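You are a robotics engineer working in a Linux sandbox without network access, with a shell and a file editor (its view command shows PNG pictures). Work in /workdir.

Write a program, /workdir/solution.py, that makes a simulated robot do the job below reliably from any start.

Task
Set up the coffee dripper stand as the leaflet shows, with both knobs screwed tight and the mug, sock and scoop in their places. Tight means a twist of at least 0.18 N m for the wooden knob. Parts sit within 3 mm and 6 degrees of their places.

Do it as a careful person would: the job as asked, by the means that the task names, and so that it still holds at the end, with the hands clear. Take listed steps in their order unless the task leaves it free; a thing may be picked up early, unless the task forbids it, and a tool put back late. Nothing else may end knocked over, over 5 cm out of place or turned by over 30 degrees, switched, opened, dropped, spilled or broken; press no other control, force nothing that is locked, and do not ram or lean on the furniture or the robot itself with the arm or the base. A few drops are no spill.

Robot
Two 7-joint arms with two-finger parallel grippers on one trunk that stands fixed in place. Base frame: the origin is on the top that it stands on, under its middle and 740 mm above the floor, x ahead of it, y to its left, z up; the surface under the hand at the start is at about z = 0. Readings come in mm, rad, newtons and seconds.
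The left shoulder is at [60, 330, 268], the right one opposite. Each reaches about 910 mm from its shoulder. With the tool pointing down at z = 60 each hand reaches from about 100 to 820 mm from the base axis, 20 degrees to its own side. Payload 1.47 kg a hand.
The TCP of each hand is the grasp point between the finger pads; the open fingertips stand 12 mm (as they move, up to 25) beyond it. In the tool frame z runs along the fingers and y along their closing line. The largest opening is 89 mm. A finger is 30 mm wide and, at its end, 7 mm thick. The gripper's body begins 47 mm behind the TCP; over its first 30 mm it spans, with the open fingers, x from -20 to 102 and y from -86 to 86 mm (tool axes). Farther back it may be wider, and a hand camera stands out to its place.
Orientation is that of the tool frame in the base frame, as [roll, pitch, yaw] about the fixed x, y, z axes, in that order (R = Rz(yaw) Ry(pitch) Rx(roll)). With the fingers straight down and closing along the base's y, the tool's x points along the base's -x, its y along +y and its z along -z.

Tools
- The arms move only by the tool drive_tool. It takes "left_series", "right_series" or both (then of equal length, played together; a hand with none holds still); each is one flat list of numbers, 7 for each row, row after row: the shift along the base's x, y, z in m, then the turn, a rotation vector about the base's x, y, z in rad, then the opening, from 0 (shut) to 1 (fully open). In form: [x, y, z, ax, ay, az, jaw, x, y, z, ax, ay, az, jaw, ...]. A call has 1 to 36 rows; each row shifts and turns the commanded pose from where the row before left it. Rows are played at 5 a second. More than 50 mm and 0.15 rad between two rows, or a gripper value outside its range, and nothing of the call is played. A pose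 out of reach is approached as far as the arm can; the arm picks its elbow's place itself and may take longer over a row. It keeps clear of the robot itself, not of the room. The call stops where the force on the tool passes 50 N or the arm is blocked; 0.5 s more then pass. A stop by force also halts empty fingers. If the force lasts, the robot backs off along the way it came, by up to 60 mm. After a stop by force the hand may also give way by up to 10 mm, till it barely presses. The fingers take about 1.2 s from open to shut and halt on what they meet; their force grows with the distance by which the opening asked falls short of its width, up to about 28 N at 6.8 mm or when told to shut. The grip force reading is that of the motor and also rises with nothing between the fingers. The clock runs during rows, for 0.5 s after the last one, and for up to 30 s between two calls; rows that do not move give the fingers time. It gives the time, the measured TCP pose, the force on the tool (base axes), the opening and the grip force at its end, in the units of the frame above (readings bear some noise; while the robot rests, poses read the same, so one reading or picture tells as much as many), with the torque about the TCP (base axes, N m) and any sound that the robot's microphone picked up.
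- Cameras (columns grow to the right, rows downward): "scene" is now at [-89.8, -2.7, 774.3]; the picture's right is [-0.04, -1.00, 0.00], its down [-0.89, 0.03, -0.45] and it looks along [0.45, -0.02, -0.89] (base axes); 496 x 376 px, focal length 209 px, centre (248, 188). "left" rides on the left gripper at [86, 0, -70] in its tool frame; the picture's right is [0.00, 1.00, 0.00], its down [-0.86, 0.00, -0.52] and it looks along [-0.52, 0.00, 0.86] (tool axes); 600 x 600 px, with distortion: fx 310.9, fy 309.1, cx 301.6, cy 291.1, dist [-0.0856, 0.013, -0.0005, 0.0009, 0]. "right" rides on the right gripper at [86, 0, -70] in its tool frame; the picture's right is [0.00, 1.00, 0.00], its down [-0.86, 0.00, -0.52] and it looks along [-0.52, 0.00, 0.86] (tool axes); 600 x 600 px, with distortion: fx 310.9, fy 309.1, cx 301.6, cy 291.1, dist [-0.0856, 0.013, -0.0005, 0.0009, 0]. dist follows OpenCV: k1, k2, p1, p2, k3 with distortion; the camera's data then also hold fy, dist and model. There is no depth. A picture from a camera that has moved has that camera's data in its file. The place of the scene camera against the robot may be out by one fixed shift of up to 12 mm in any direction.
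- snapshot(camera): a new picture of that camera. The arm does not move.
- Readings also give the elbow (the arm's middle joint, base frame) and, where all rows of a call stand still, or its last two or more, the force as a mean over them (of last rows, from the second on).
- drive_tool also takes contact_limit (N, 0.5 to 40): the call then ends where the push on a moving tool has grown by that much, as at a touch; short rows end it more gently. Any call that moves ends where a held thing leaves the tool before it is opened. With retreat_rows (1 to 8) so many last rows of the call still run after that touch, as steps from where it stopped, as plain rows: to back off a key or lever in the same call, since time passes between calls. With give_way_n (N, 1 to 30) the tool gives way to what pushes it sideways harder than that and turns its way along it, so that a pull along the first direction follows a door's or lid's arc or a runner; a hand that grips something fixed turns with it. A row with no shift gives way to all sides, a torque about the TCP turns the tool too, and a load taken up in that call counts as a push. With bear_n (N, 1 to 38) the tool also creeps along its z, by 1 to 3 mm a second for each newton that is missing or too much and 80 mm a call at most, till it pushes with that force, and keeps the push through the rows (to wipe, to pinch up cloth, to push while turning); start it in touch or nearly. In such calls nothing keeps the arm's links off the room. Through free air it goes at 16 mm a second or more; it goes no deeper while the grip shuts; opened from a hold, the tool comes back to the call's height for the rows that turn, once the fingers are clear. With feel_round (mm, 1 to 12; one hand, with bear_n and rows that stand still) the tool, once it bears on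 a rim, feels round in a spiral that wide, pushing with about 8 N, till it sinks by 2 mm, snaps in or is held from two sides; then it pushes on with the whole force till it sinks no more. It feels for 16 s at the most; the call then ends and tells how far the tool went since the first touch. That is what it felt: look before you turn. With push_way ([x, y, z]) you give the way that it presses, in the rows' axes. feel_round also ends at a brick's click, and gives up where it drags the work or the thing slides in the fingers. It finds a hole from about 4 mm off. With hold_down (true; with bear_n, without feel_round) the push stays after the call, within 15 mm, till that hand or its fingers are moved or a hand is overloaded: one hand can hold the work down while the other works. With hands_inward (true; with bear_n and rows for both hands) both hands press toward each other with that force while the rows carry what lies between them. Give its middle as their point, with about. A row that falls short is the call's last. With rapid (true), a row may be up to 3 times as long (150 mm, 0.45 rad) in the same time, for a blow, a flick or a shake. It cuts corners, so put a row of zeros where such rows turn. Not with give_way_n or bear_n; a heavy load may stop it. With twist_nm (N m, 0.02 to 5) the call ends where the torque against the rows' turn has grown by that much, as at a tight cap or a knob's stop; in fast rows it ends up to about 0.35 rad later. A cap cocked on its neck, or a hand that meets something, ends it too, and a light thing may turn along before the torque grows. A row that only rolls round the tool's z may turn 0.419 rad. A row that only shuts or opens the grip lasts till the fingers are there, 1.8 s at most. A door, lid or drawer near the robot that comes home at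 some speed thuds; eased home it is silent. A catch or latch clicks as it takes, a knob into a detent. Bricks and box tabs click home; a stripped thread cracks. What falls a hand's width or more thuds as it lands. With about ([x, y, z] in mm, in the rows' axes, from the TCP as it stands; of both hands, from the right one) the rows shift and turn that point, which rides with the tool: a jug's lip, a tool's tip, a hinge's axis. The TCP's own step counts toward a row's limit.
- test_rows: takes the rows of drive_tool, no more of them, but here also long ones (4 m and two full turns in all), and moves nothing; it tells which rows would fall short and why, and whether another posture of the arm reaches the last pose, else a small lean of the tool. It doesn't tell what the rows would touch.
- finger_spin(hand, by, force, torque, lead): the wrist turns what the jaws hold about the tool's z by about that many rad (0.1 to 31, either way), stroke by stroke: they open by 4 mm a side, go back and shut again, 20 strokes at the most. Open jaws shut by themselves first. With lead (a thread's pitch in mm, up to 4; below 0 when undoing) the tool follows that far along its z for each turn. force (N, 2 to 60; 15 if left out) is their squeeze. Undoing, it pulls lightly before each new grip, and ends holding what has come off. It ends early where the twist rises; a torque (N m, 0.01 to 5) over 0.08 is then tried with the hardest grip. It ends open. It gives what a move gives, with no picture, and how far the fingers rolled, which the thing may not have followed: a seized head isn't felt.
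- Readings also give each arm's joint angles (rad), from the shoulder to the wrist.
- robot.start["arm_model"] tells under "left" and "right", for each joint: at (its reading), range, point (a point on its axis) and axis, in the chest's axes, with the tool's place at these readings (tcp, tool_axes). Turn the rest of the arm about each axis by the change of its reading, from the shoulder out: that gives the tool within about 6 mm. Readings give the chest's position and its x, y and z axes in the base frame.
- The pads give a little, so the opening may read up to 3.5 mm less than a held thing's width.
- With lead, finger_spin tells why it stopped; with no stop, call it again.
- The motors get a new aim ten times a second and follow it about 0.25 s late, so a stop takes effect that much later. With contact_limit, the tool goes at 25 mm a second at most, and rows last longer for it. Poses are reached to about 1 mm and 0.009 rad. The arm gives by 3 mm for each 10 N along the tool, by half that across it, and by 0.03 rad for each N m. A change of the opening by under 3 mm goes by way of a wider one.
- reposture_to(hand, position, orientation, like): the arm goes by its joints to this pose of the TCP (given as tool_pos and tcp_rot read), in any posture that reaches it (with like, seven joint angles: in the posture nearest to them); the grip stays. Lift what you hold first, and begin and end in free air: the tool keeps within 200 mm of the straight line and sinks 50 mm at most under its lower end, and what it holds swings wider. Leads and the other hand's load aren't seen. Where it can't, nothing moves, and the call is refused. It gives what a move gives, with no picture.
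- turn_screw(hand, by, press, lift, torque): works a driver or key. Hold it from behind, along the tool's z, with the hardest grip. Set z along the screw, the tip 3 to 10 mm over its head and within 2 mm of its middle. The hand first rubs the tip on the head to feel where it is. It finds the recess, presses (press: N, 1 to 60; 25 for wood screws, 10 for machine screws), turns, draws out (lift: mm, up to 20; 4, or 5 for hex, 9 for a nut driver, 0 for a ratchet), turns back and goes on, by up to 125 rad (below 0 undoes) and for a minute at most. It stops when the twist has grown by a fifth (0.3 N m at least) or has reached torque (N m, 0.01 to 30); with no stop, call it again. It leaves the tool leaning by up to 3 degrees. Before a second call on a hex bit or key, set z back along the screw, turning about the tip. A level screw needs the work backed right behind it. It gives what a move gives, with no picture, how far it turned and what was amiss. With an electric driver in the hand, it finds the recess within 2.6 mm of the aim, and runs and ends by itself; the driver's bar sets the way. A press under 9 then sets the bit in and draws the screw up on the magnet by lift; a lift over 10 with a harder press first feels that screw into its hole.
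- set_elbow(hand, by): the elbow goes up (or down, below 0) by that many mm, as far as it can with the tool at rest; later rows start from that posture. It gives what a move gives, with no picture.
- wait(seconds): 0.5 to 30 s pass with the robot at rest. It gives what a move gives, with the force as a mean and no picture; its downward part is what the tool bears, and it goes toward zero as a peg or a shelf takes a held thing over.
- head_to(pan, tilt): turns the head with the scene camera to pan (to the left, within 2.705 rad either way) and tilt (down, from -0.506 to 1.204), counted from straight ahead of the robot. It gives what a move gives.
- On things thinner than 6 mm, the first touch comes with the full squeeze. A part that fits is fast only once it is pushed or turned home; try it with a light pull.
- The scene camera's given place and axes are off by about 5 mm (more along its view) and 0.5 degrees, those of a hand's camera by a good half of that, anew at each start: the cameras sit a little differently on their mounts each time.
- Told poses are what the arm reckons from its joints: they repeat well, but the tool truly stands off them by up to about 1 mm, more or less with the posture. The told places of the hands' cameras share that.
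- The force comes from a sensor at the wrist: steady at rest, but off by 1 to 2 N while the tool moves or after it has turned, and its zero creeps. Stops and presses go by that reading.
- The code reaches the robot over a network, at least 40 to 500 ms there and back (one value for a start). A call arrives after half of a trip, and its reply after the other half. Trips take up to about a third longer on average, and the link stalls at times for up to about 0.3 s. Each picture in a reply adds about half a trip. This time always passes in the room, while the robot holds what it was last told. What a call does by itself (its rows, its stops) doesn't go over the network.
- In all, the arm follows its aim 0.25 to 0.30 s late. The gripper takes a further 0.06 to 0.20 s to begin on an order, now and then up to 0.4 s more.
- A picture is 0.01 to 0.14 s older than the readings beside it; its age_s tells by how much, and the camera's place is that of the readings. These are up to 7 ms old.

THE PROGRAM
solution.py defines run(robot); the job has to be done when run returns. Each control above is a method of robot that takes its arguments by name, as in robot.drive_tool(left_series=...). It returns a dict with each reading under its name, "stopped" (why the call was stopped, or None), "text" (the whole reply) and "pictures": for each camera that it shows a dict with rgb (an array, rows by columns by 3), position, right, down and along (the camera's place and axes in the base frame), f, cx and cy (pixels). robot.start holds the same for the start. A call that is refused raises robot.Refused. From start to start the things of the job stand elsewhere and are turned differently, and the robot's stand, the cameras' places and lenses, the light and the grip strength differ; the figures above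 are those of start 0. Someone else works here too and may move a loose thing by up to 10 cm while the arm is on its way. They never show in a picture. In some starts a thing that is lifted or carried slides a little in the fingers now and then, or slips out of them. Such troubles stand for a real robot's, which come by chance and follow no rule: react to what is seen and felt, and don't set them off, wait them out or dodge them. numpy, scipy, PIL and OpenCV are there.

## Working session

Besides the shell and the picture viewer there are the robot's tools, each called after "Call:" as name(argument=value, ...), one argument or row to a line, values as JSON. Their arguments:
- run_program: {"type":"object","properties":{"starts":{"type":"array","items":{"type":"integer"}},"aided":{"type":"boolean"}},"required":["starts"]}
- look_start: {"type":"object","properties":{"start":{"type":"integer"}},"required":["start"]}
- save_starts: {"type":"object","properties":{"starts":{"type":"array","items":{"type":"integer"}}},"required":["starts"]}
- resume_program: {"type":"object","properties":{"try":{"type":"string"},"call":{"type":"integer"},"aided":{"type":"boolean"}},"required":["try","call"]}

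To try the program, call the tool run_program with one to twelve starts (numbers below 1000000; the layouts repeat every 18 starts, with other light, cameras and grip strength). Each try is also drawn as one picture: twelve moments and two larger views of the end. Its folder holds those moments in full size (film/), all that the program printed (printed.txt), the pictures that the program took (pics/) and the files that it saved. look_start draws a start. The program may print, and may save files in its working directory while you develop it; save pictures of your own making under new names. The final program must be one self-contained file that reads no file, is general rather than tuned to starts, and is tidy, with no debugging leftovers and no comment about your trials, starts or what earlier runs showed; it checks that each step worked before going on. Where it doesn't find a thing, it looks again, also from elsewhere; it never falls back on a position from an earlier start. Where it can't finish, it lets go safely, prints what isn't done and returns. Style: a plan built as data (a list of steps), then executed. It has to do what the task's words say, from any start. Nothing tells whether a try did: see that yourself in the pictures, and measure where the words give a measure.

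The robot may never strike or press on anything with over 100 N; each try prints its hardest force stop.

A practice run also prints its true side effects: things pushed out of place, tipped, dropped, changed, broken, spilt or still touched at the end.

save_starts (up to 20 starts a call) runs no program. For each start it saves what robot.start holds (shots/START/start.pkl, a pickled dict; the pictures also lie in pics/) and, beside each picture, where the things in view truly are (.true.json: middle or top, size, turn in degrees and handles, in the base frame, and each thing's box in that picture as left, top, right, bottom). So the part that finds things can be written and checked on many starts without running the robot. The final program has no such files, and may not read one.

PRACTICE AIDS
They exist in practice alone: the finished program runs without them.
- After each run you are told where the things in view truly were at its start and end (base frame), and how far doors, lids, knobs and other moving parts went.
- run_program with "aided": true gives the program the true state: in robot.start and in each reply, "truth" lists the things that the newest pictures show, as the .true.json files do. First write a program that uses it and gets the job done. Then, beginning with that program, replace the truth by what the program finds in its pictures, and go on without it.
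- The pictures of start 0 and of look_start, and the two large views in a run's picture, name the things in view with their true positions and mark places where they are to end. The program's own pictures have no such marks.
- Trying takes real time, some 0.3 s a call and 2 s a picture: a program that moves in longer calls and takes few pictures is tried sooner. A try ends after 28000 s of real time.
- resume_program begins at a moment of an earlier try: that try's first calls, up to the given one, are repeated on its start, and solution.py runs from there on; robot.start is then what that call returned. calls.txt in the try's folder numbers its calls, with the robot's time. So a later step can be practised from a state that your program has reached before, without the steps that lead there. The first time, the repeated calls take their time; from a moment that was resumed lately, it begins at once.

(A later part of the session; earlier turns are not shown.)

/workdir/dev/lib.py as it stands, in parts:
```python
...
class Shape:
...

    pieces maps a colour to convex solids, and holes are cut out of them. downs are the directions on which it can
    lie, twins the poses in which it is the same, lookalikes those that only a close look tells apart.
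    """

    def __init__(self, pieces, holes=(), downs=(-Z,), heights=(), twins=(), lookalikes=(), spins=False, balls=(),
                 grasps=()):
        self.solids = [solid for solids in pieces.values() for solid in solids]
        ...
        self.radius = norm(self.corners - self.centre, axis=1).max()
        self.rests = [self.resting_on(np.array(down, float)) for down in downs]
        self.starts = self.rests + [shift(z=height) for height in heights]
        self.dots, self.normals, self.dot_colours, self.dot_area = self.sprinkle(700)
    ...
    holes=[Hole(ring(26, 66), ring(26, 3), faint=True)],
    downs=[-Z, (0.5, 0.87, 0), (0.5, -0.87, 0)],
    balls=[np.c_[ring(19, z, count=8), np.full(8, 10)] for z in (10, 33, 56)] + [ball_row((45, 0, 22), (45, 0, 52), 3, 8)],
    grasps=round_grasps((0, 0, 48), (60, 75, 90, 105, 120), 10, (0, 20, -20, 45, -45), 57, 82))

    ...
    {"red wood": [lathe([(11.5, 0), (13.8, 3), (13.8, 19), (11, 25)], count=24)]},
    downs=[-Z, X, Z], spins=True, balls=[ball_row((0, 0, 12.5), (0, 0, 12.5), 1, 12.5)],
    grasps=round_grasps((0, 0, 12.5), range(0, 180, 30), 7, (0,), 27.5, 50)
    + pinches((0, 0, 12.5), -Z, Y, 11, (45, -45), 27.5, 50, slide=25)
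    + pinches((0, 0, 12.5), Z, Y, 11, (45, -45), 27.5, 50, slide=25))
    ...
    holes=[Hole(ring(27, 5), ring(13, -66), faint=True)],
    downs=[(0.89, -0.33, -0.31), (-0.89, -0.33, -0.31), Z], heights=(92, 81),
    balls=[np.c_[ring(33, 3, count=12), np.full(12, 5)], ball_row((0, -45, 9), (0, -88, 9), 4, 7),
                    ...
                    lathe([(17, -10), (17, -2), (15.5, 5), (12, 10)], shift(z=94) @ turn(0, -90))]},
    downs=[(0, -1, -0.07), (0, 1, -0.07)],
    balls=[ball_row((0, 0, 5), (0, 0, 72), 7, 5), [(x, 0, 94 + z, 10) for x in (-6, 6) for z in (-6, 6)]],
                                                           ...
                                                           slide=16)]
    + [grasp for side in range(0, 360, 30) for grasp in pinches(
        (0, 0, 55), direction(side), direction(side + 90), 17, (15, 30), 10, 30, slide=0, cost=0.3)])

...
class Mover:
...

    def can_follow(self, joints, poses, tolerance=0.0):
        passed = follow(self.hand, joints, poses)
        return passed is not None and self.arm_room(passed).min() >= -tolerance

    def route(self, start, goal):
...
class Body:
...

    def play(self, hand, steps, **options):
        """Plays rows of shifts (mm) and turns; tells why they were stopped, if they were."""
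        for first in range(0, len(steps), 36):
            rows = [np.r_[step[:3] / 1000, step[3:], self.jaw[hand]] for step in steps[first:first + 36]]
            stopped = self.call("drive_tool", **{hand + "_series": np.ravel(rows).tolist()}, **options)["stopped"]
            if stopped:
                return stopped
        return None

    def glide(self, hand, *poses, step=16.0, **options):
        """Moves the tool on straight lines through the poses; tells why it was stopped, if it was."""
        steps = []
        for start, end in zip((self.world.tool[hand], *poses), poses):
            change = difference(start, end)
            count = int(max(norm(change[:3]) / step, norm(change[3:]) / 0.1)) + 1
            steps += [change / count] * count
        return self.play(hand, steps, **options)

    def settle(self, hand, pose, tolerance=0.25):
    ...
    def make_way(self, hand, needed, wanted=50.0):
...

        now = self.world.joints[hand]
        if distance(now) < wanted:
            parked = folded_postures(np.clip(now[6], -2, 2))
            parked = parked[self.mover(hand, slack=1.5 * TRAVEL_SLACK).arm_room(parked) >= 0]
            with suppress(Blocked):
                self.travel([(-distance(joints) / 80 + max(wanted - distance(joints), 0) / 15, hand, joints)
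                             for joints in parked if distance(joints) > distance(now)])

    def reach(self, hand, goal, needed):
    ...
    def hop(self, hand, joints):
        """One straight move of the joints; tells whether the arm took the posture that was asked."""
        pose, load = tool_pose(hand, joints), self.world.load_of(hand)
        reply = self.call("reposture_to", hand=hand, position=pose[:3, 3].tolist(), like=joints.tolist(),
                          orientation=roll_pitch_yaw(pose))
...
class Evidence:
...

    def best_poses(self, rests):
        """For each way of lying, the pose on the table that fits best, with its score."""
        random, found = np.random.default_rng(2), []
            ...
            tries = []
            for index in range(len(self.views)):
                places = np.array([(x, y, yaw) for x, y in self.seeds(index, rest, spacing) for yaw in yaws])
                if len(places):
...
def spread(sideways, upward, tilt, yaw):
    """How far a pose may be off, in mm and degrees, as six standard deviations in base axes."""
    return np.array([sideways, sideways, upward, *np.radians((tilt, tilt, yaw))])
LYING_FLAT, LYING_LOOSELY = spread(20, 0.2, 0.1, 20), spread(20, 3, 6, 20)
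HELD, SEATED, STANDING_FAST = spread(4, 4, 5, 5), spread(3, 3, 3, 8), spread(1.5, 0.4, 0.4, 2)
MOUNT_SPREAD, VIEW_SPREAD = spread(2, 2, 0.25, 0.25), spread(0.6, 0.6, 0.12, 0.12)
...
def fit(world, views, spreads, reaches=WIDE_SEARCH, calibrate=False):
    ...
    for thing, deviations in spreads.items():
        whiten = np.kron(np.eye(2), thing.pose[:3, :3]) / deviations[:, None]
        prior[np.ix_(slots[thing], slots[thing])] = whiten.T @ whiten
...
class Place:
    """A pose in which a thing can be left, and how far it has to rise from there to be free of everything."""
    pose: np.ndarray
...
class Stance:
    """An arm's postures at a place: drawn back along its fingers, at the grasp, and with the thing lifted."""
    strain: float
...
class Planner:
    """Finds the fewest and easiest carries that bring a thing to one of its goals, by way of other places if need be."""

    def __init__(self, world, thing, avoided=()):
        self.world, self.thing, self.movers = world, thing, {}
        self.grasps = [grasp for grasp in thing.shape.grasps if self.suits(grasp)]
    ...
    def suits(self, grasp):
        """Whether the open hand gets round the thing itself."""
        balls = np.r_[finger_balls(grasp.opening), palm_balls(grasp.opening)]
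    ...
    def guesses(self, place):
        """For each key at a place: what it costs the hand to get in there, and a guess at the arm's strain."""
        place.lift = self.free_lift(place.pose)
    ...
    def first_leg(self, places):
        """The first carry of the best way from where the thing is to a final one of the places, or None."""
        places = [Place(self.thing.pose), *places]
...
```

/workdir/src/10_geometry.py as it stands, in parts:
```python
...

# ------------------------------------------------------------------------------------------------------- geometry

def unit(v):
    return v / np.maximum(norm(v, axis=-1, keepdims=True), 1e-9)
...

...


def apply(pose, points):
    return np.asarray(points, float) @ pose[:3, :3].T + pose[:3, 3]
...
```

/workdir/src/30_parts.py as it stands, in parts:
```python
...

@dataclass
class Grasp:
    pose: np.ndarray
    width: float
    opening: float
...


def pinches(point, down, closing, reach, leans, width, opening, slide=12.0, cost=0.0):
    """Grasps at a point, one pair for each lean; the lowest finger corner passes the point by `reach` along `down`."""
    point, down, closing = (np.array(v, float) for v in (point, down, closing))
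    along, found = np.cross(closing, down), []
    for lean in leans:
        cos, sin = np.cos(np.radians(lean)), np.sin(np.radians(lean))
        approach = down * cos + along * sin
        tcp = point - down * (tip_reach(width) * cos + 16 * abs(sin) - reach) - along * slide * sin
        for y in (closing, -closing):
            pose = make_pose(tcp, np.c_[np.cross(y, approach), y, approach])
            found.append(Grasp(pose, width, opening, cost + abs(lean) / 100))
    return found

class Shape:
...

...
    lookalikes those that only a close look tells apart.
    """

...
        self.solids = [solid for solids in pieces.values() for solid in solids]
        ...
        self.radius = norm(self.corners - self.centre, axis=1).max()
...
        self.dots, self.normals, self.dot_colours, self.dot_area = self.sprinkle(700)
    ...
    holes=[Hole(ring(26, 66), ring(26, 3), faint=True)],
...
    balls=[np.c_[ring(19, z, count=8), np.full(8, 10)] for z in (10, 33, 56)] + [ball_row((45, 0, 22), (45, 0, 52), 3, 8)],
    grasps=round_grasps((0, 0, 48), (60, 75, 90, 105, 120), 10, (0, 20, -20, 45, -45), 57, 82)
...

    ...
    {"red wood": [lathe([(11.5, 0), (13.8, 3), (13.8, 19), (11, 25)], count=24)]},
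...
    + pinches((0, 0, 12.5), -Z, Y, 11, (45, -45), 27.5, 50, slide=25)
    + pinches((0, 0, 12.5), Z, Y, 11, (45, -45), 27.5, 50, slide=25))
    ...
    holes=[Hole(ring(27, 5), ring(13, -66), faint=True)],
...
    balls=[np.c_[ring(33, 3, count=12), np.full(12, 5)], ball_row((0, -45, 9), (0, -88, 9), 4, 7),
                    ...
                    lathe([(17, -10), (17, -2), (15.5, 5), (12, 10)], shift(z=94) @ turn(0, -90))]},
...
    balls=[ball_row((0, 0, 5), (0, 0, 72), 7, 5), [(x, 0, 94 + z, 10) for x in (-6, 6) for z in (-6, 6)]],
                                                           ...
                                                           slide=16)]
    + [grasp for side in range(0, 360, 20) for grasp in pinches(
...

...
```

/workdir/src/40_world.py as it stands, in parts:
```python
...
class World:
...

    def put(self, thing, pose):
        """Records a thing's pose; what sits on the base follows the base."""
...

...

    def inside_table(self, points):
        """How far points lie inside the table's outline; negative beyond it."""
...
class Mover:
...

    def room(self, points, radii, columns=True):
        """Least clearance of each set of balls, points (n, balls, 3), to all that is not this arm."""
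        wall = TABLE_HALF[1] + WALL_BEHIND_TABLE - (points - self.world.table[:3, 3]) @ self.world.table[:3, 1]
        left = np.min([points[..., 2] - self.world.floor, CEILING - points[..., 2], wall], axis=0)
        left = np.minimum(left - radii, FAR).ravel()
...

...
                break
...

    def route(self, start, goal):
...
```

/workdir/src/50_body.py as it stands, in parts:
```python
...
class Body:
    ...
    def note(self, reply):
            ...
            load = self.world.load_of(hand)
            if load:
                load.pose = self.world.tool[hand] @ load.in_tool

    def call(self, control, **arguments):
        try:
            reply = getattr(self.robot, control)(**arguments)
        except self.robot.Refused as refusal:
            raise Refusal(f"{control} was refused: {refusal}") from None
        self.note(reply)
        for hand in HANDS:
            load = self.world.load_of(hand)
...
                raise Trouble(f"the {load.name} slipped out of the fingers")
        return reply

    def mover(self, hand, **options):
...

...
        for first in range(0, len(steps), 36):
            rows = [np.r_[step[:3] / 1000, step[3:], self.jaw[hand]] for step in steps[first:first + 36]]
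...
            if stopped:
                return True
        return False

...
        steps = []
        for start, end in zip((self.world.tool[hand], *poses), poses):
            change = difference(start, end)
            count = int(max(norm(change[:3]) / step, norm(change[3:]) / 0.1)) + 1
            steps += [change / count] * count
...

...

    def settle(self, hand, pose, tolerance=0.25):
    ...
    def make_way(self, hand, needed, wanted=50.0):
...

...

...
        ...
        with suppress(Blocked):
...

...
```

View /workdir/pics/m.png

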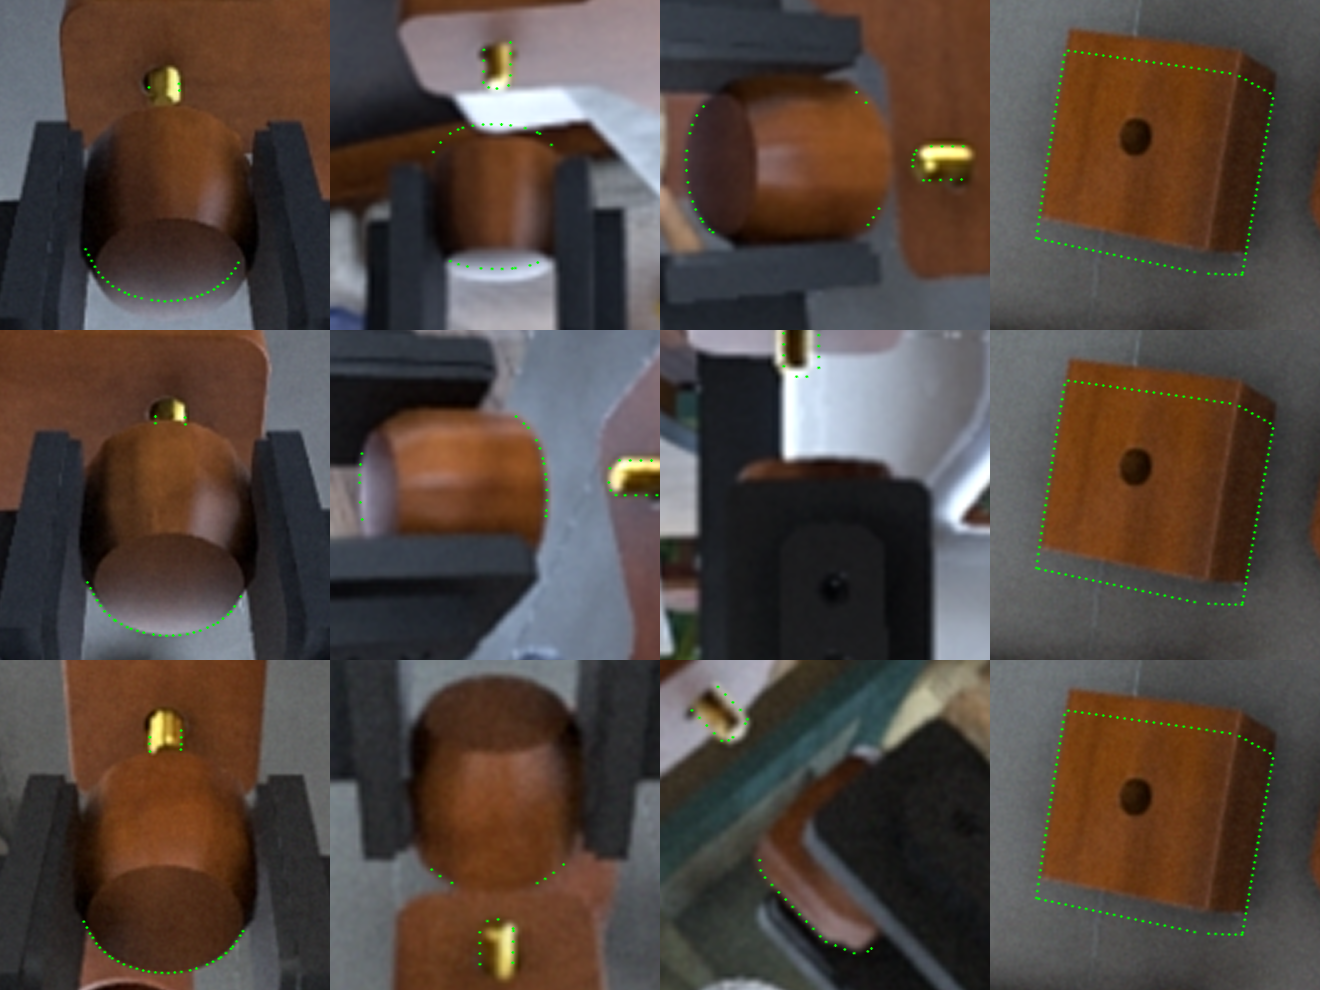

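```bash
cd /workdir; cp -r src /tmp/src_v1; python3 - <<'EOF'
import re
def sub(path, old, new, count=1):
    s=open(path).read(); assert s.count(old)>=1, (path, old); open(path,'w').write(s.replace(old,new,count))
G='src/10_geometry.py'
sub(G,'''def apply(pose, points):''','''def swung(pose, point, degrees):
    """A pose turned about the vertical through a point."""
    return shift(*point) @ turn(2, degrees) @ shift(*-point) @ pose


def apply(pose, points):''')
P='src/30_parts.py'
sub(P,'''    pieces maps a colour to convex solids, and holes are cut out of them. downs are the directions on which it can
    lie, twins the poses in which it is the same, lookalikes those that only a close look tells apart.
    """

    def __init__(self, pieces, holes=(), downs=(-Z,), heights=(), twins=(), lookalikes=(), spins=False, balls=(),
                 grasps=()):''','''    pieces maps a colour to convex solids, and holes are cut out of them. It is laid out on one of the directions in
    downs or stood at one of the heights, and may fall on those in falls. twins are the poses in which it is the same,
    lookalikes those that only a close look tells apart.
    """

    def __init__(self, pieces, holes=(), downs=(-Z,), heights=(), falls=(), twins=(), lookalikes=(), spins=False,
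                 balls=(), grasps=()):''')
sub(P,'''        self.rests = [self.resting_on(np.array(down, float)) for down in downs]
        self.starts = self.rests + [shift(z=height) for height in heights]''','''        self.rests = [self.resting_on(np.array(down, float)) for down in (*downs, *falls)]
        self.starts = self.rests[:len(downs)] + [shift(z=height) for height in heights]
        self.postures = self.starts + self.rests[len(downs):]''')
sub(P,'''    downs=[-Z, (0.5, 0.87, 0), (0.5, -0.87, 0)],''','''    falls=[(0.5, 0.87, 0), (0.5, -0.87, 0), Z],''')
sub(P,'''    grasps=round_grasps((0, 0, 48), (60, 75, 90, 105, 120), 10, (0, 20, -20, 45, -45), 57, 82))''',
'''    grasps=round_grasps((0, 0, 48), (60, 75, 90, 105, 120), 10, (0, 20, -20, 45, -45), 57, 82)
    + [grasp for side in (57, -57) for grasp in pinches(
        (0, 0, 36), direction(side), direction(side + 90), 10, (0, 30, -30, 55, -55), 57, 82, cost=1)])''')
sub(P,'''    downs=[-Z, X, Z], spins=True, balls=[ball_row((0, 0, 12.5), (0, 0, 12.5), 1, 12.5)],
    grasps=round_grasps((0, 0, 12.5), range(0, 180, 30), 7, (0,), 27.5, 50)
''','''    holes=[Hole(ring(3.2, 0, count=12), ring(3.2, 9, count=12)), Hole(ring(10.8, 25, count=24), ring(10.8, 24.9, count=24))],
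    falls=[X, Z], spins=True, balls=[ball_row((0, 0, 12.5), (0, 0, 12.5), 1, 12.5)],
    grasps=round_grasps((0, 0, 12.5), range(0, 180, 30), 5.5, (0,), 27.5, 46)
''')
sub(P,'''    downs=[(0.89, -0.33, -0.31), (-0.89, -0.33, -0.31), Z], heights=(92, 81),''','''    downs=[(0.89, -0.33, -0.31), (-0.89, -0.33, -0.31)], heights=(92, 81), falls=[Z],
    lookalikes=[turn(2, 139), turn(2, -139)],''')
sub(P,'''    downs=[(0, -1, -0.07), (0, 1, -0.07)],''','''    downs=[(0, -1, -0.07)], falls=[(0, 1, -0.07)],''')
sub(P,'''for side in range(0, 360, 30) for grasp in pinches(
        (0, 0, 55), direction(side), direction(side + 90), 17, (15, 30), 10, 30, slide=0, cost=0.3)])''','''for side in range(0, 360, 20) for grasp in pinches(
        (0, 0, 55), direction(side), direction(side + 90), 17, (15, 30, 40), 10, 30, slide=0, cost=0.3)])''')
sub(P,'''    cost: float
''','''    cost: float = 0.0
''')

W='src/40_world.py'
sub(W,'''    def inside_table(self, points):''','''    def drop(self, thing):
        """Records that a thing has fallen, for a first guess straight down."""
        rest = thing.shape.rests[0]
        thing.holder, thing.pose = None, shift(*(thing.centre - apply(rest, thing.shape.centre))[:2]) @ rest

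    def inside_table(self, points):''')
sub(W,'''    def can_follow(self, joints, poses, tolerance=0.0):
        passed = follow(self.hand, joints, poses)
        return passed is not None and self.arm_room(passed).min() >= -tolerance
''','''    def free_swing(self, joints, point, most):
        """How far, up to `most` degrees, the tool can swing about the vertical through a point; and the postures."""
        tool, passed = tool_pose(self.hand, joints), [joints]
        angles = np.linspace(0, most, int(abs(most) / 5) + 1)
        for angle in angles[1:]:
            way = follow(self.hand, passed[-1], [swung(tool, point, angle)])
            if way is None or limit_margin(way[-1]) < 0.25:
                break
            passed.append(way[-1])
        count = 1 + np.cumprod(self.arm_room(np.array(passed))[1:] >= 0).sum()
        return angles[count - 1], passed[:count]
''')

B='src/50_body.py'
sub(B,'''        self.note(reply)
        return reply
''','''        self.note(reply)
        for hand in HANDS:
            load = self.world.load_of(hand)
            if load and self.world.opening[hand] < 5:
                self.world.drop(load)
                raise Trouble(f"the {load.name} slipped out of the fingers")
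        return reply
''')
sub(B,'''    def play(self, hand, steps, **options):
        """Plays rows of shifts (mm) and turns; tells why they were stopped, if they were."""
        for first in range(0, len(steps), 36):
            rows = [np.r_[step[:3] / 1000, step[3:], self.jaw[hand]] for step in steps[first:first + 36]]
            stopped = self.call("drive_tool", **{hand + "_series": np.ravel(rows).tolist()}, **options)["stopped"]
            if stopped:
                return stopped
        return None

    def glide(self, hand, *poses, step=16.0, **options):
        """Moves the tool on straight lines through the poses; tells why it was stopped, if it was."""
        steps = []
        for start, end in zip((self.world.tool[hand], *poses), poses):
            change = difference(start, end)
            count = int(max(norm(change[:3]) / step, norm(change[3:]) / 0.1)) + 1
            steps += [change / count] * count
        return self.play(hand, steps, **options)
''','''    def play(self, hand, steps, **feel):
        """Plays rows of shifts (mm) and turns; tells whether they were stopped by what the hand was to feel for."""
        for first in range(0, len(steps), 36):
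            rows = [np.r_[step[:3] / 1000, step[3:], self.jaw[hand]] for step in steps[first:first + 36]]
            stopped = self.call("drive_tool", **{hand + "_series": np.ravel(rows).tolist()}, **feel)["stopped"]
            if stopped and not feel:
                raise Trouble(f"the {hand} hand was stopped: {stopped}")
            if stopped:
                return True
        return False

    def glide(self, hand, *poses, step=16.0, **feel):
        """Moves the tool on straight lines through the poses."""
        steps = []
        for start, end in zip((self.world.tool[hand], *poses), poses):
            change = difference(start, end)
            count = int(max(norm(change[:3]) / step, norm(change[3:]) / 0.1)) + 1
            steps += [change / count] * count
        return self.play(hand, steps, **feel)

    def swing(self, hand, point, angle, pace, sink=0.0, **feel):
        """Swings the tool about the vertical through a point, by `pace` degrees a row, sinking as it goes."""
        shares = np.linspace(0, 1, int(abs(angle) / pace) + 2)
        poses = [raised(swung(self.world.tool[hand], point, share * angle), -share * sink) for share in shares]
        return self.play(hand, list(map(difference, poses, poses[1:])), **feel)
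''')
sub(B,'''        pose, load = tool_pose(hand, joints), self.world.load_of(hand)
''','''        pose = tool_pose(hand, joints)
''')
sub(B,'''        if load:
            self.check_hold(hand)
        return np.abs(self.world.joints[hand] - joints).max() < 0.2

    def check_hold(self, hand):
        if self.world.opening[hand] < 5:
            load = self.world.load_of(hand)
            load.holder = load.pose = None
            raise Trouble(f"the {load.name} slipped out of the fingers")
''','''        return np.abs(self.world.joints[hand] - joints).max() < 0.2
''')
sub(B,'''        now = self.world.joints[hand]
        if distance(now) < wanted:
            parked = folded_postures(np.clip(now[6], -2, 2))
            parked = parked[self.mover(hand, slack=1.5 * TRAVEL_SLACK).arm_room(parked) >= 0]
            with suppress(Blocked):
                self.travel([(-distance(joints) / 80 + max(wanted - distance(joints), 0) / 15, hand, joints)
                             for joints in parked if distance(joints) > distance(now)])
''','''        now = distance(self.world.joints[hand])
        if now < wanted:
            self.park(hand, lambda joints: np.inf if distance(joints) <= now else
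                      max(wanted - distance(joints), 0) / 15 - distance(joints) / 80)

    def park(self, hand, cost):
        """Draws an arm in, to the folded posture that costs least, if it can get there."""
        parked = folded_postures(np.clip(self.world.joints[hand][6], -2, 2))
        parked = parked[self.mover(hand, slack=1.5 * TRAVEL_SLACK).arm_room(parked) >= 0]
        options = [(cost(joints), hand, joints) for joints in parked]
        with suppress(Blocked):
            self.travel([option for option in options if np.isfinite(option[0])])
''')

S='src/62_search.py'
sub(S,'''    def best_poses(self, rests):
        """For each way of lying, the pose on the table that fits best, with its score."""''','''    def best_poses(self, rests, first=0):
        """For each way of lying, the pose on the table that fits best, with its score; tries the views from `first` on."""''')
sub(S,'''            for index in range(len(self.views)):
                places = np.array''','''            for index in range(first, len(self.views)):
                places = np.array''')

F='src/64_fit.py'
sub(F,'''    """How far a pose may be off, in mm and degrees, as six standard deviations in base axes."""''','''    """How far a pose may be off, in mm and degrees, as six standard deviations in base axes (if held: tool axes)."""''')
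sub(F,'''HELD, SEATED, STANDING_FAST = spread(4, 4, 5, 5), spread(3, 3, 3, 8), spread(1.5, 0.4, 0.4, 2)''','''SEATED, STANDING_FAST = spread(2, 2, 2, 6), spread(1.5, 0.4, 0.4, 2)
HELD = np.array([3, 1.2, 3, *np.radians((1.2, 3, 1.5))])''')
sub(F,'''    keep &= view.frames(view.project(apply(pose, points)), 6)
''','''    keep &= view.frames(view.project(apply(pose, points)), 6)
    for hole in shape.holes:
        keep &= shape.edge_is_rim[edge] | ~hole.contains(points)
''')
sub(F,'''        whiten = np.kron(np.eye(2), thing.pose[:3, :3]) / deviations[:, None]''','''        whiten = np.kron(np.eye(2), (thing.in_tool if thing.holder else thing.pose)[:3, :3]) / deviations[:, None]''')
EOF
grep -n "postures" src/30_parts.py src/6*.py | head
```

```text
src/30_parts.py:47:        self.postures = self.starts + self.rests[len(downs):]
src/66_eyes.py:57:        joints, strain = mover.ranked_postures(poses[index])
```

```bash
cd /workdir; python3 - <<'EOF'
def sub(path, old, new, count=1):
    s=open(path).read(); assert s.count(old)>=1, (path, old); open(path,'w').write(s.replace(old,new,count))
P='src/30_parts.py'
sub(P,'self.postures = self.starts','self.lies = self.starts')
sub(P,'''    cost: float = 0.0
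''','''    cost: float = 0.0
    for_turning: bool = False
''')
sub(P,'slide=12.0, cost=0.0):','slide=12.0, cost=0.0, for_turning=False):')
sub(P,'cost + abs(lean) / 100))','cost + abs(lean) / 100, for_turning))')
sub(P,'5.5, (0,), 27.5, 46)','5.5, (0,), 27.5, 46, for_turning=True)')
sub(P,'''17, (15, 30, 40), 10, 30, slide=0, cost=0.3)])''','''17, (15, 30, 40), 10, 30, slide=0, cost=0.3, for_turning=True)])''')
F='src/64_fit.py'
sub(F,'''        prior[np.ix_(slots[thing], slots[thing])] = whiten.T @ whiten
''','''        prior[np.ix_(slots[thing], slots[thing])] = whiten.T @ whiten + np.diag([0, 0, 0, 0, 0, 1e8 * thing.shape.spins])
''')
sub(F,'''    return {thing: (on_edge[own].sum() / max(own.sum(), 1), own.sum())
            for thing in spreads for own in [np.array([owner is thing for owner in owners], bool)]}
''','''    return {thing: Support(on_edge[own].sum() / max(own.sum(), 1), own.sum())
            for thing in spreads for own in [np.array([owner is thing for owner in owners], bool)]}


def best_fit(world, views, thing, spreads, poses, searches=(WIDE_SEARCH,)):
    """Fits a thing from each of some poses, with its landmarks; keeps the best outcome if the edges bear it out."""
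    def state():
        return [(part, part.pose) for part in spreads], [(view, view.own) for view in views]

    def restore(parts, twists):
        for part, pose in parts:
            world.put(part, pose)
        for view, view.own in twists:
            view.update()

    first, outcomes = state(), []
    for pose, reaches in itertools.product(poses, searches):
        world.put(thing, pose)
        outcomes.append((fit(world, views, spreads, reaches)[thing], state()))
        restore(*first)
    support, best = max(outcomes, key=lambda outcome: (outcome[0].confirms, outcome[0].merit))
    if support.confirms:
        restore(*best)
    return support
''')
sub(F,'''    spreads maps each thing to how far its pose may be off. Gives, for each thing, the share of its visible outline
    that lies on an edge and the number of points that were tried.
''','''    spreads maps each thing, the base first, to how far its pose may be off. Gives each thing's support.
''')
sub(F,'''def sight_blocked(''','''@dataclass
class Support:
    """The share of a thing's visible outline that lies on an edge, and the number of points that were tried."""
    share: float
    count: int

    @property
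    def merit(self):
        return self.count * (self.share - 0.45)

    @property
    def confirms(self):
        return self.share >= 0.5 and self.count >= 15

    @property
    def denies(self):
        return self.share < 0.35 and self.count >= 30


def sight_blocked(''')

E='src/66_eyes.py'
s=open(E).read()
s=s[:s.index('def is_borne_out(')]
s=s.replace('(-2.2, -1.1, 0.0, 1.1, 2.2), 1.2','(-1.1, -2.2, 1.1, 2.2, 0.0), 1.2')
s=s.replace('''

def viewing_pose(''','''
FROM_AFAR = [(elevation, distance) for distance in (380, 450, 320) for elevation in (30, 42, 20)]
SLIDES = [shift(x, 0, z) @ turn(1, angle) for x in (0, 14, -14) for z in (0, 12) for angle in (0, 12, -12)][1:]


def viewing_pose(''',1)
s+='''class Eyes:
    """Takes pictures and keeps the world's record of the things up to date."""

    def __init__(self, body):
        self.body, self.world = body, body.world
        self.mounts = {camera: np.zeros(6) for camera in ("scene", *HANDS)}

    def picture(self, camera):
        reply = self.body.call("snapshot", camera=camera)
        return View(camera, reply["pictures"][camera], self.world, self.mounts[camera])

    def look(self, points, stances, sought=(), earlier=(), hands=HANDS):
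        """Takes a picture of some points with whichever free hand gets the better view."""
        return self.picture(self.body.travel([option for hand in hands if not self.world.load_of(hand)
                                              for option in viewpoints(self.world, hand, points, stances, sought, earlier)]))

    def look_round(self, points, stances, sought, count, hands=HANDS):
        """Pictures of some points from different sides, as many of `count` as the arms can take."""
        views = []
        with suppress(Blocked):
            for _ in range(count):
                views.append(self.look(points, stances, sought, views, hands))
        return views

    def find_room(self):
        """Finds the table and the leaflet, which stands with its back to the wall."""
        world, leaflet, views = self.world, self.world["leaflet"], []
        for pan in HEAD_PANS:
            self.body.call("head_to", pan=pan, tilt=HEAD_TILT)
            views.append(self.picture("scene"))
        world.table = find_table(views)
        views += [self.picture(hand) for hand in HANDS]
        evidence = SheetEvidence(world, views, leaflet)
        for _, pose in evidence.best_poses(LEAFLET.starts):
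            leaflet.pose = pose if evidence.judge(pose)[0] > 0.2 else None
        if world.table[:3, 1] @ (-X if leaflet.pose is None else leaflet.pose[:3, 1]) < 0:
            world.table = world.table @ turn(2, 180)
        return views[-2:]

    def search(self, thing, views, rests, first=0):
        """Looks for a thing in the views from `first` on, and checks it in all of them; tells whether it was found."""
        evidence = Evidence(self.world, views, thing)
        found = evidence.best_poses(rests, first)
        poses = [pose for score, pose in found if score > 0.6 * found[0][0] and evidence.judge(pose)[0] > 0.25]
        if poses:
            self.world.put(thing, poses[0])
            if not self.measure_loose(thing, views, poses).confirms:
                self.world.forget(thing)
        return thing.pose is not None

    def measure_loose(self, thing, views, poses):
        """Fits a thing that lies by itself, from each of some poses and from their lookalikes."""
        poses = [pose @ change for pose in poses for change in [np.eye(4), *thing.shape.lookalikes]]
        return best_fit(self.world, views, thing, {thing: looseness(thing)}, poses)

    def measure_on_stand(self, thing, views, poses=None):
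        """Fits a thing that is held over the stand or sits on it, together with the stand's frame."""
        spreads = {**dict.fromkeys(self.world.frame(), STANDING_FAST), thing: HELD if thing.holder else SEATED}
        searches = (WIDE_SEARCH,) if poses else (NARROW_SEARCH, WIDE_SEARCH)
        return best_fit(self.world, views, thing, spreads, poses or [thing.pose], searches)

    def survey(self, views, things, fallen=False):
        """Looks over the table, front first, until some things are found or every part of it was seen twice."""
        world, targets, searched = self.world, apply(self.world.table, SURVEY_TARGETS), 0
        world.floor = TALLEST_LOOSE_THING * (len(things) > 1)
        try:
            for count, target in enumerate([*targets, *targets]):
                with suppress(Blocked):
                    views.append(self.look(target + ring(150, 0, count=8), FROM_HIGH_ABOVE,
                                           earlier=views[-len(targets):][:1] if count >= len(targets) else ()))
                if count >= 2:
                    if all([self.search(thing, views, thing.shape.lies if fallen else thing.shape.starts, searched)
                            for thing in things if thing.pose is None]):
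                        return
                    searched = len(views)
        finally:
            world.floor = 0.0

    def calibrate(self):
        """Learns how the hands' cameras sit on their mounts, from views of the base from several sides."""
        base, views = self.world["base"], []
        for hand, stances in itertools.product(HANDS, (FROM_ABOVE, FROM_ABOVE[::-1], FROM_ABOVE)):
            with suppress(Blocked):
                views.append(self.look(landmarks_of(base), stances, [base], views[-2:], [hand]))
        if not self.measure_loose(base, views, [base.pose]).confirms:
            self.find_again(base, views[-1:])
            raise Trouble("the base was not where it had been seen")
        seen = [thing for thing in self.world.located()
                if norm(thing.centre - base.centre) < 300 and thing.shape is not LEAFLET]
        fit(self.world, views, {thing: looseness(thing) for thing in seen}, calibrate=True)

    def find_again(self, thing, views=()):
        """Looks for a thing that is not where it was: in the views at hand, round its last place, then everywhere."""
        around, views = np.r_[thing.centre[:2], 0] + ring(130, 0, count=8), list(views)
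        self.world.forget(thing)
        if views and self.search(thing, views, thing.shape.lies):
            return
        for _ in range(2):
            with suppress(Blocked):
                views.append(self.look(around, FROM_HIGH_ABOVE, earlier=views))
                if self.search(thing, views, thing.shape.lies, len(views) - 1):
                    return
        self.find_anywhere(thing)

    def find_anywhere(self, thing):
        self.survey([], [thing], fallen=True)
        if thing.pose is None:
            raise Lost(f"the {thing.name} is nowhere to be seen")

    def confirm(self, thing, views):
        """Measures a loose thing in fresh views; finds it and its neighbours again, and says no, if they were moved."""
        gone = [other for other in self.world.located() if other is not thing and other.seat is None and not other.holder
                and other.shape is not LEAFLET and norm(other.centre - thing.centre) < 220 and self.is_gone(other, views)]
        there = self.measure_loose(thing, views, [thing.pose]).confirms
        if not there:
            self.find_again(thing, views)
        for other in gone:
            with suppress(Lost):
                self.find_again(other, views)
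        return there and not gone

    def is_gone(self, thing, views):
        share, seen = Evidence(self.world, views, thing).judge(thing.pose)
        return seen > 0.6 and share < -0.1

    def inspect(self, thing):
        """Takes a close look at a loose thing, wherever it is by now."""
        if thing.pose is None:
            self.find_anywhere(thing)
        views = []
        for _ in range(3):
            views = [self.look(landmarks_of(thing), FROM_ABOVE, [thing], views)]
            if self.confirm(thing, views):
                return
        raise Trouble(f"the {thing.name} cannot be made out")

    def measure_load(self, thing, point):
        """Measures a held thing against the stand near the point where they are to meet; tells whether that worked."""
        world, hand, base = self.world, thing.holder, self.world["base"]
        nearest = sorted(apply(thing.pose, thing.shape.dots[:60]), key=lambda dot: norm(dot - point))
        views = self.look_round(np.r_[point + ring(14, 2, count=6), nearest[:12:2]], FROM_THE_SIDE, [thing], 2)
        views.append(self.picture(hand))
        if best_fit(world, views, base, dict.fromkeys(world.frame(), STANDING_FAST), [base.pose]).denies:
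            self.find_again(base, views)
            raise Trouble("the base has moved")
        support = self.measure_on_stand(thing, views)
        if support.share < 0.6:
            support = self.measure_on_stand(thing, views, [thing.pose] + [
                world.tool[hand] @ slide @ thing.in_tool for slide in SLIDES])
        return not support.denies
'''
open(E,'w').write(s)
sub('src/10_geometry.py','''

# ------------------------------------------------------------------------------------------------------- geometry''','''

class Lost(Trouble):
    """A thing was looked for everywhere, in vain."""


# ------------------------------------------------------------------------------------------------------- geometry''')
W='src/40_world.py'
sub(W,'''    def put(self, thing, pose):''','''    def frame(self):
        """The base and what stands on it to carry the other parts."""
        return [thing for thing in self.located()
                if thing.shape is BASE or thing.seat is not None and thing.shape in (POST, TOP)]

    def put(self, thing, pose):''')
sub(W,'''    def drop(self, thing):''','''    def forget(self, thing):
        """Records that it is not known where a thing is, nor what sits on it."""
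        riders = [part for part in self.things if part.seat is not None] if thing.shape is BASE else []
        for part in (thing, *riders):
            part.pose = None
        thing.seat = None

    def drop(self, thing):''')
EOF
cat > src/70_planner.py <<'EOF'


# ------------------------------------------------------------------------------------- choosing how to carry a thing

APPROACH = 55.0
LIFTS = (25.0, 45.0, 70.0, 100.0, 130.0, 170.0)
LEG_COST, USUAL_STRAIN, SHUNNED = 3.0, 1.0, 3.0
WIDEST_SWING = 100.0


@dataclass(eq=False)
class Place:
    """A pose in which a thing can be left, and how far it has to rise from there to be free of everything."""
    pose: np.ndarray
    final: bool = False
    cost: float = 0.0
    lift: float = None


@dataclass
class Stance:
    """An arm's postures at a place: drawn back along its fingers, at the grasp, and with the thing lifted."""
    strain: float
    backed: np.ndarray
    gripping: np.ndarray
    lifted: np.ndarray


@dataclass
class Leg:
    """One carry of a thing, by one hand in one grasp, with the cost of the whole way that it begins."""
    hand: str
    grasp: Grasp
    start: Place
    end: Place
    cost: float


class Planner:
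    """Finds the fewest and easiest carries that bring a thing to one of its goals, by way of other places if need be.

    A key is a hand with a grasp. `shunned` lists (hand, tool pose) where something went wrong before.
    """

    def __init__(self, world, thing, shunned=()):
        self.world, self.thing, self.shunned, self.movers = world, thing, shunned, {}
        self.grasps = [grasp for grasp in thing.shape.grasps if self.suits(grasp)]
        if thing.holder:
            width = world.opening[thing.holder]
            self.grasps.insert(0, Grasp(inverse(thing.in_tool), width, min(width + 18, FULL_OPENING)))
        self.keys = list(itertools.product(HANDS, self.grasps))
        self.key_costs = np.array([LEG_COST + grasp.cost for _, grasp in self.keys])

    def suits(self, grasp):
        """Whether the open hand gets round the thing itself."""
        balls = np.r_[finger_balls(grasp.opening), palm_balls(grasp.opening)]
        points = np.array([apply(grasp.pose @ shift(z=-back), balls[:, :3]) for back in (0, 12, 24)])
        return (self.thing.shape.distance(points) - balls[:, 3]).min() > 1

    def mover(self, hand, opening):
        if (hand, opening) not in self.movers:
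            self.movers[hand, opening] = Mover(self.world, hand, opening, self.thing, seating=True, alone=True)
        return self.movers[hand, opening]

    def free_lift(self, pose):
        balls = self.thing.shape.balls
        room = self.mover("left", 0).room(np.array([apply(raised(pose, lift), balls[:, :3]) for lift in LIFTS]), balls[:, 3])
        return next((lift for lift, left in zip(LIFTS, room) if left > 8), LIFTS[1])

    def guesses(self, place):
        """For each key at a place: what it costs the hand to get in there, and a guess at the arm's strain."""
        if place.lift is None:
            place.lift = self.free_lift(place.pose)
        tools, openings = np.array([place.pose @ grasp.pose for grasp in self.grasps]), np.array([g.opening for g in self.grasps])
        cost = np.zeros(len(tools))
        for opening in set(openings):
            rows, mover = openings == opening, self.mover("left", opening)
            room = np.min([mover.hand_room(poses) for poses in (
                tools[rows], tools[rows] @ shift(z=-APPROACH / 2), tools[rows] @ shift(z=-APPROACH),
                raised(tools[rows], place.lift / 2), raised(tools[rows], place.lift))], axis=0)
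            cost[rows] = np.where(room >= 0, 0.8 * (mover.hand_room(raised(tools[rows], 6)) < 5), np.inf)
        costs = {hand: cost + place.cost for hand in HANDS}
        for hand, tool in self.shunned:
            costs[hand] += SHUNNED * (norm(tools[:, :3] - tool[:3], axis=1) @ (100, 0, 100, 1) < 45)
        reach = np.array([norm(tools[:, :3, 3] - 247 * tools[:, :3, 2] - SHOULDER[hand], axis=1) for hand in HANDS])
        strain = np.where((reach > 120) & (reach < 715), USUAL_STRAIN + ((reach - 470) / 300) ** 2, np.inf)
        return np.ravel(list(costs.values())), strain.ravel()

    def stances(self, hand, grasp, place):
        """The ways in which an arm can work at a place, the most comfortable first."""
        tool, mover = place.pose @ grasp.pose, self.mover(hand, grasp.opening)
        candidates, strains = mover.ranked_postures(tool)
        for joints, strain in list(zip(candidates, strains))[:30:6]:
            ways = [follow(hand, joints, [end]) for end in (tool @ shift(z=-APPROACH), raised(tool, place.lift))]
            if all(way is not None and limit_margin(way).min() > 0.1 and np.abs(np.diff(way, axis=0)).max() < 0.17
                   and mover.arm_room(way).min() >= 0 for way in ways):
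                ends = np.array([ways[0][-1], ways[1][-1]])
                cramped = np.maximum(12 - mover.arm_room(ends), 0).sum() / 12 + 4 * max(0.3 - limit_margin(ends).min(), 0)
                yield Stance(strain + cramped, ends[0], joints, ends[1])

    def first_leg(self, places):
        """The first carry of the best way from where the thing is to a final one of the places, or None."""
        places = [Place(self.thing.pose), *places]
        (squeezes, strains), checked = np.swapaxes([self.guesses(place) for place in places], 0, 1), set()
        if self.thing.holder:
            squeezes[0] = 0
            strains[0] = [0 if hand == self.thing.holder and grasp is self.grasps[0] else np.inf for hand, grasp in self.keys]
            checked = {(0, key) for key in range(len(self.keys))}
        for _ in range(1500):
            cost, legs = cheapest_legs(squeezes + strains, self.key_costs, [place.final for place in places])
            if legs is None:
                break
            unchecked = [(row, key) for start, key, end in legs for row in (start, end) if (row, key) not in checked]
            if not unchecked:
                start, key, end = legs[0]
                return Leg(*self.keys[key], places[start], places[end], cost)
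            row, key = unchecked[0]
            strains[row, key] = next((stance.strain for stance in self.stances(*self.keys[key], places[row])), np.inf)
            checked.add((row, key))
        return None

    def free_swing(self, hand, grasp, joints):
        """The postures through which a hand can swing the thing about its own axis, and the arc's ends in degrees."""
        (low, before), (high, after) = (self.mover(hand, grasp.opening).free_swing(joints, self.thing.pose[:3, 3], most)
                                        for most in (-WIDEST_SWING, WIDEST_SWING))
        return before + after, low, high

    def turning_key(self, place):
        """The key that turns the thing in its place with the widest strokes and the least strain."""
        squeezes, strains = self.guesses(place)
        options = []
        for key in np.argsort(squeezes + strains + self.key_costs):
            hand, grasp = self.keys[key]
            if grasp.for_turning and np.isfinite(squeezes[key] + strains[key]) and len(options) < 24:
                for stance in itertools.islice(self.stances(hand, grasp, place), 1):
                    _, low, high = self.free_swing(hand, grasp, stance.gripping)
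                    options.append((squeezes[key] + stance.strain + self.key_costs[key] + 200 / (high - low + 1), key))
        if not options:
            raise Trouble(f"no hand can get at the {self.thing.name} to turn it")
        return self.keys[min(options)[1]]

    def resting_places(self, final=False):
        """For each way in which the thing can lie and face, the two best free spots of the table."""
        world, shape, places = self.world, self.thing.shape, []
        spots = np.array([(x, y, 0.0) for x in range(-100, 700, 40) for y in range(-450, 600, 40)])
        spots = spots[world.inside_table(spots) > 60]
        awkward = np.max([np.abs(norm(spots - SHOULDER[hand], axis=1) - 560) for hand in HANDS], axis=0)
        for rest, yaw in itertools.product(shape.rests, range(0, 360, 45)):
            pose = turn(2, yaw) @ shift(*-apply(rest, shape.centre)[:2]) @ rest
            points = spots[:, None] + apply(pose, shape.balls[:, :3])
            room = np.minimum(self.mover("left", 0).room(points, shape.balls[:, 3] + 20, floor=False) + 20,
                              world.inside_table(points).min(1) - 40)
            merit = np.where(room > 18, room - awkward / 8, -np.inf)
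            for _ in range(2):
                if np.isfinite(merit.max()):
                    places.append(Place(shift(*spots[merit.argmax()]) @ pose, final))
                    merit[norm(spots - spots[merit.argmax()], axis=1) < 130] = -np.inf
        return places


def cheapest_legs(costs, key_costs, finals, most=3):
    """The cost and the list of (start row, key, end row) of the cheapest way from row 0 to a final row of the costs."""
    totals = np.r_[0.0, np.full(len(costs) - 1, np.inf)]
    ways, best = [[] for _ in costs], (np.inf, None)
    for _ in range(most):
        picked = totals[:, None] + costs
        starts, placed = picked.argmin(0), picked.min(0) + key_costs + costs
        totals, keys = placed.min(1), placed.argmin(1)
        totals[0] = np.inf
        ways = [ways[starts[key]] + [(starts[key], key, row)] for row, key in enumerate(keys)]
        best = min([best] + [(totals[row], ways[row]) for row in np.flatnonzero(finals)], key=lambda entry: entry[0])
    return best
EOF
python3 - <<'EOF'
def sub(path, old, new, count=1):
    s=open(path).read(); assert s.count(old)>=1, (path, old); open(path,'w').write(s.replace(old,new,count))
W='/workdir/src/40_world.py'
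sub(W,'def room(self, points, radii, columns=True):','def room(self, points, radii, columns=True, floor=True):')
sub(W,'left = np.min([points[..., 2] - self.world.floor, CEILING - points[..., 2], wall], axis=0)','left = np.min([CEILING - points[..., 2], wall] + [points[..., 2] - self.world.floor] * floor, axis=0)')
EOF
```

```text
(no output)
```

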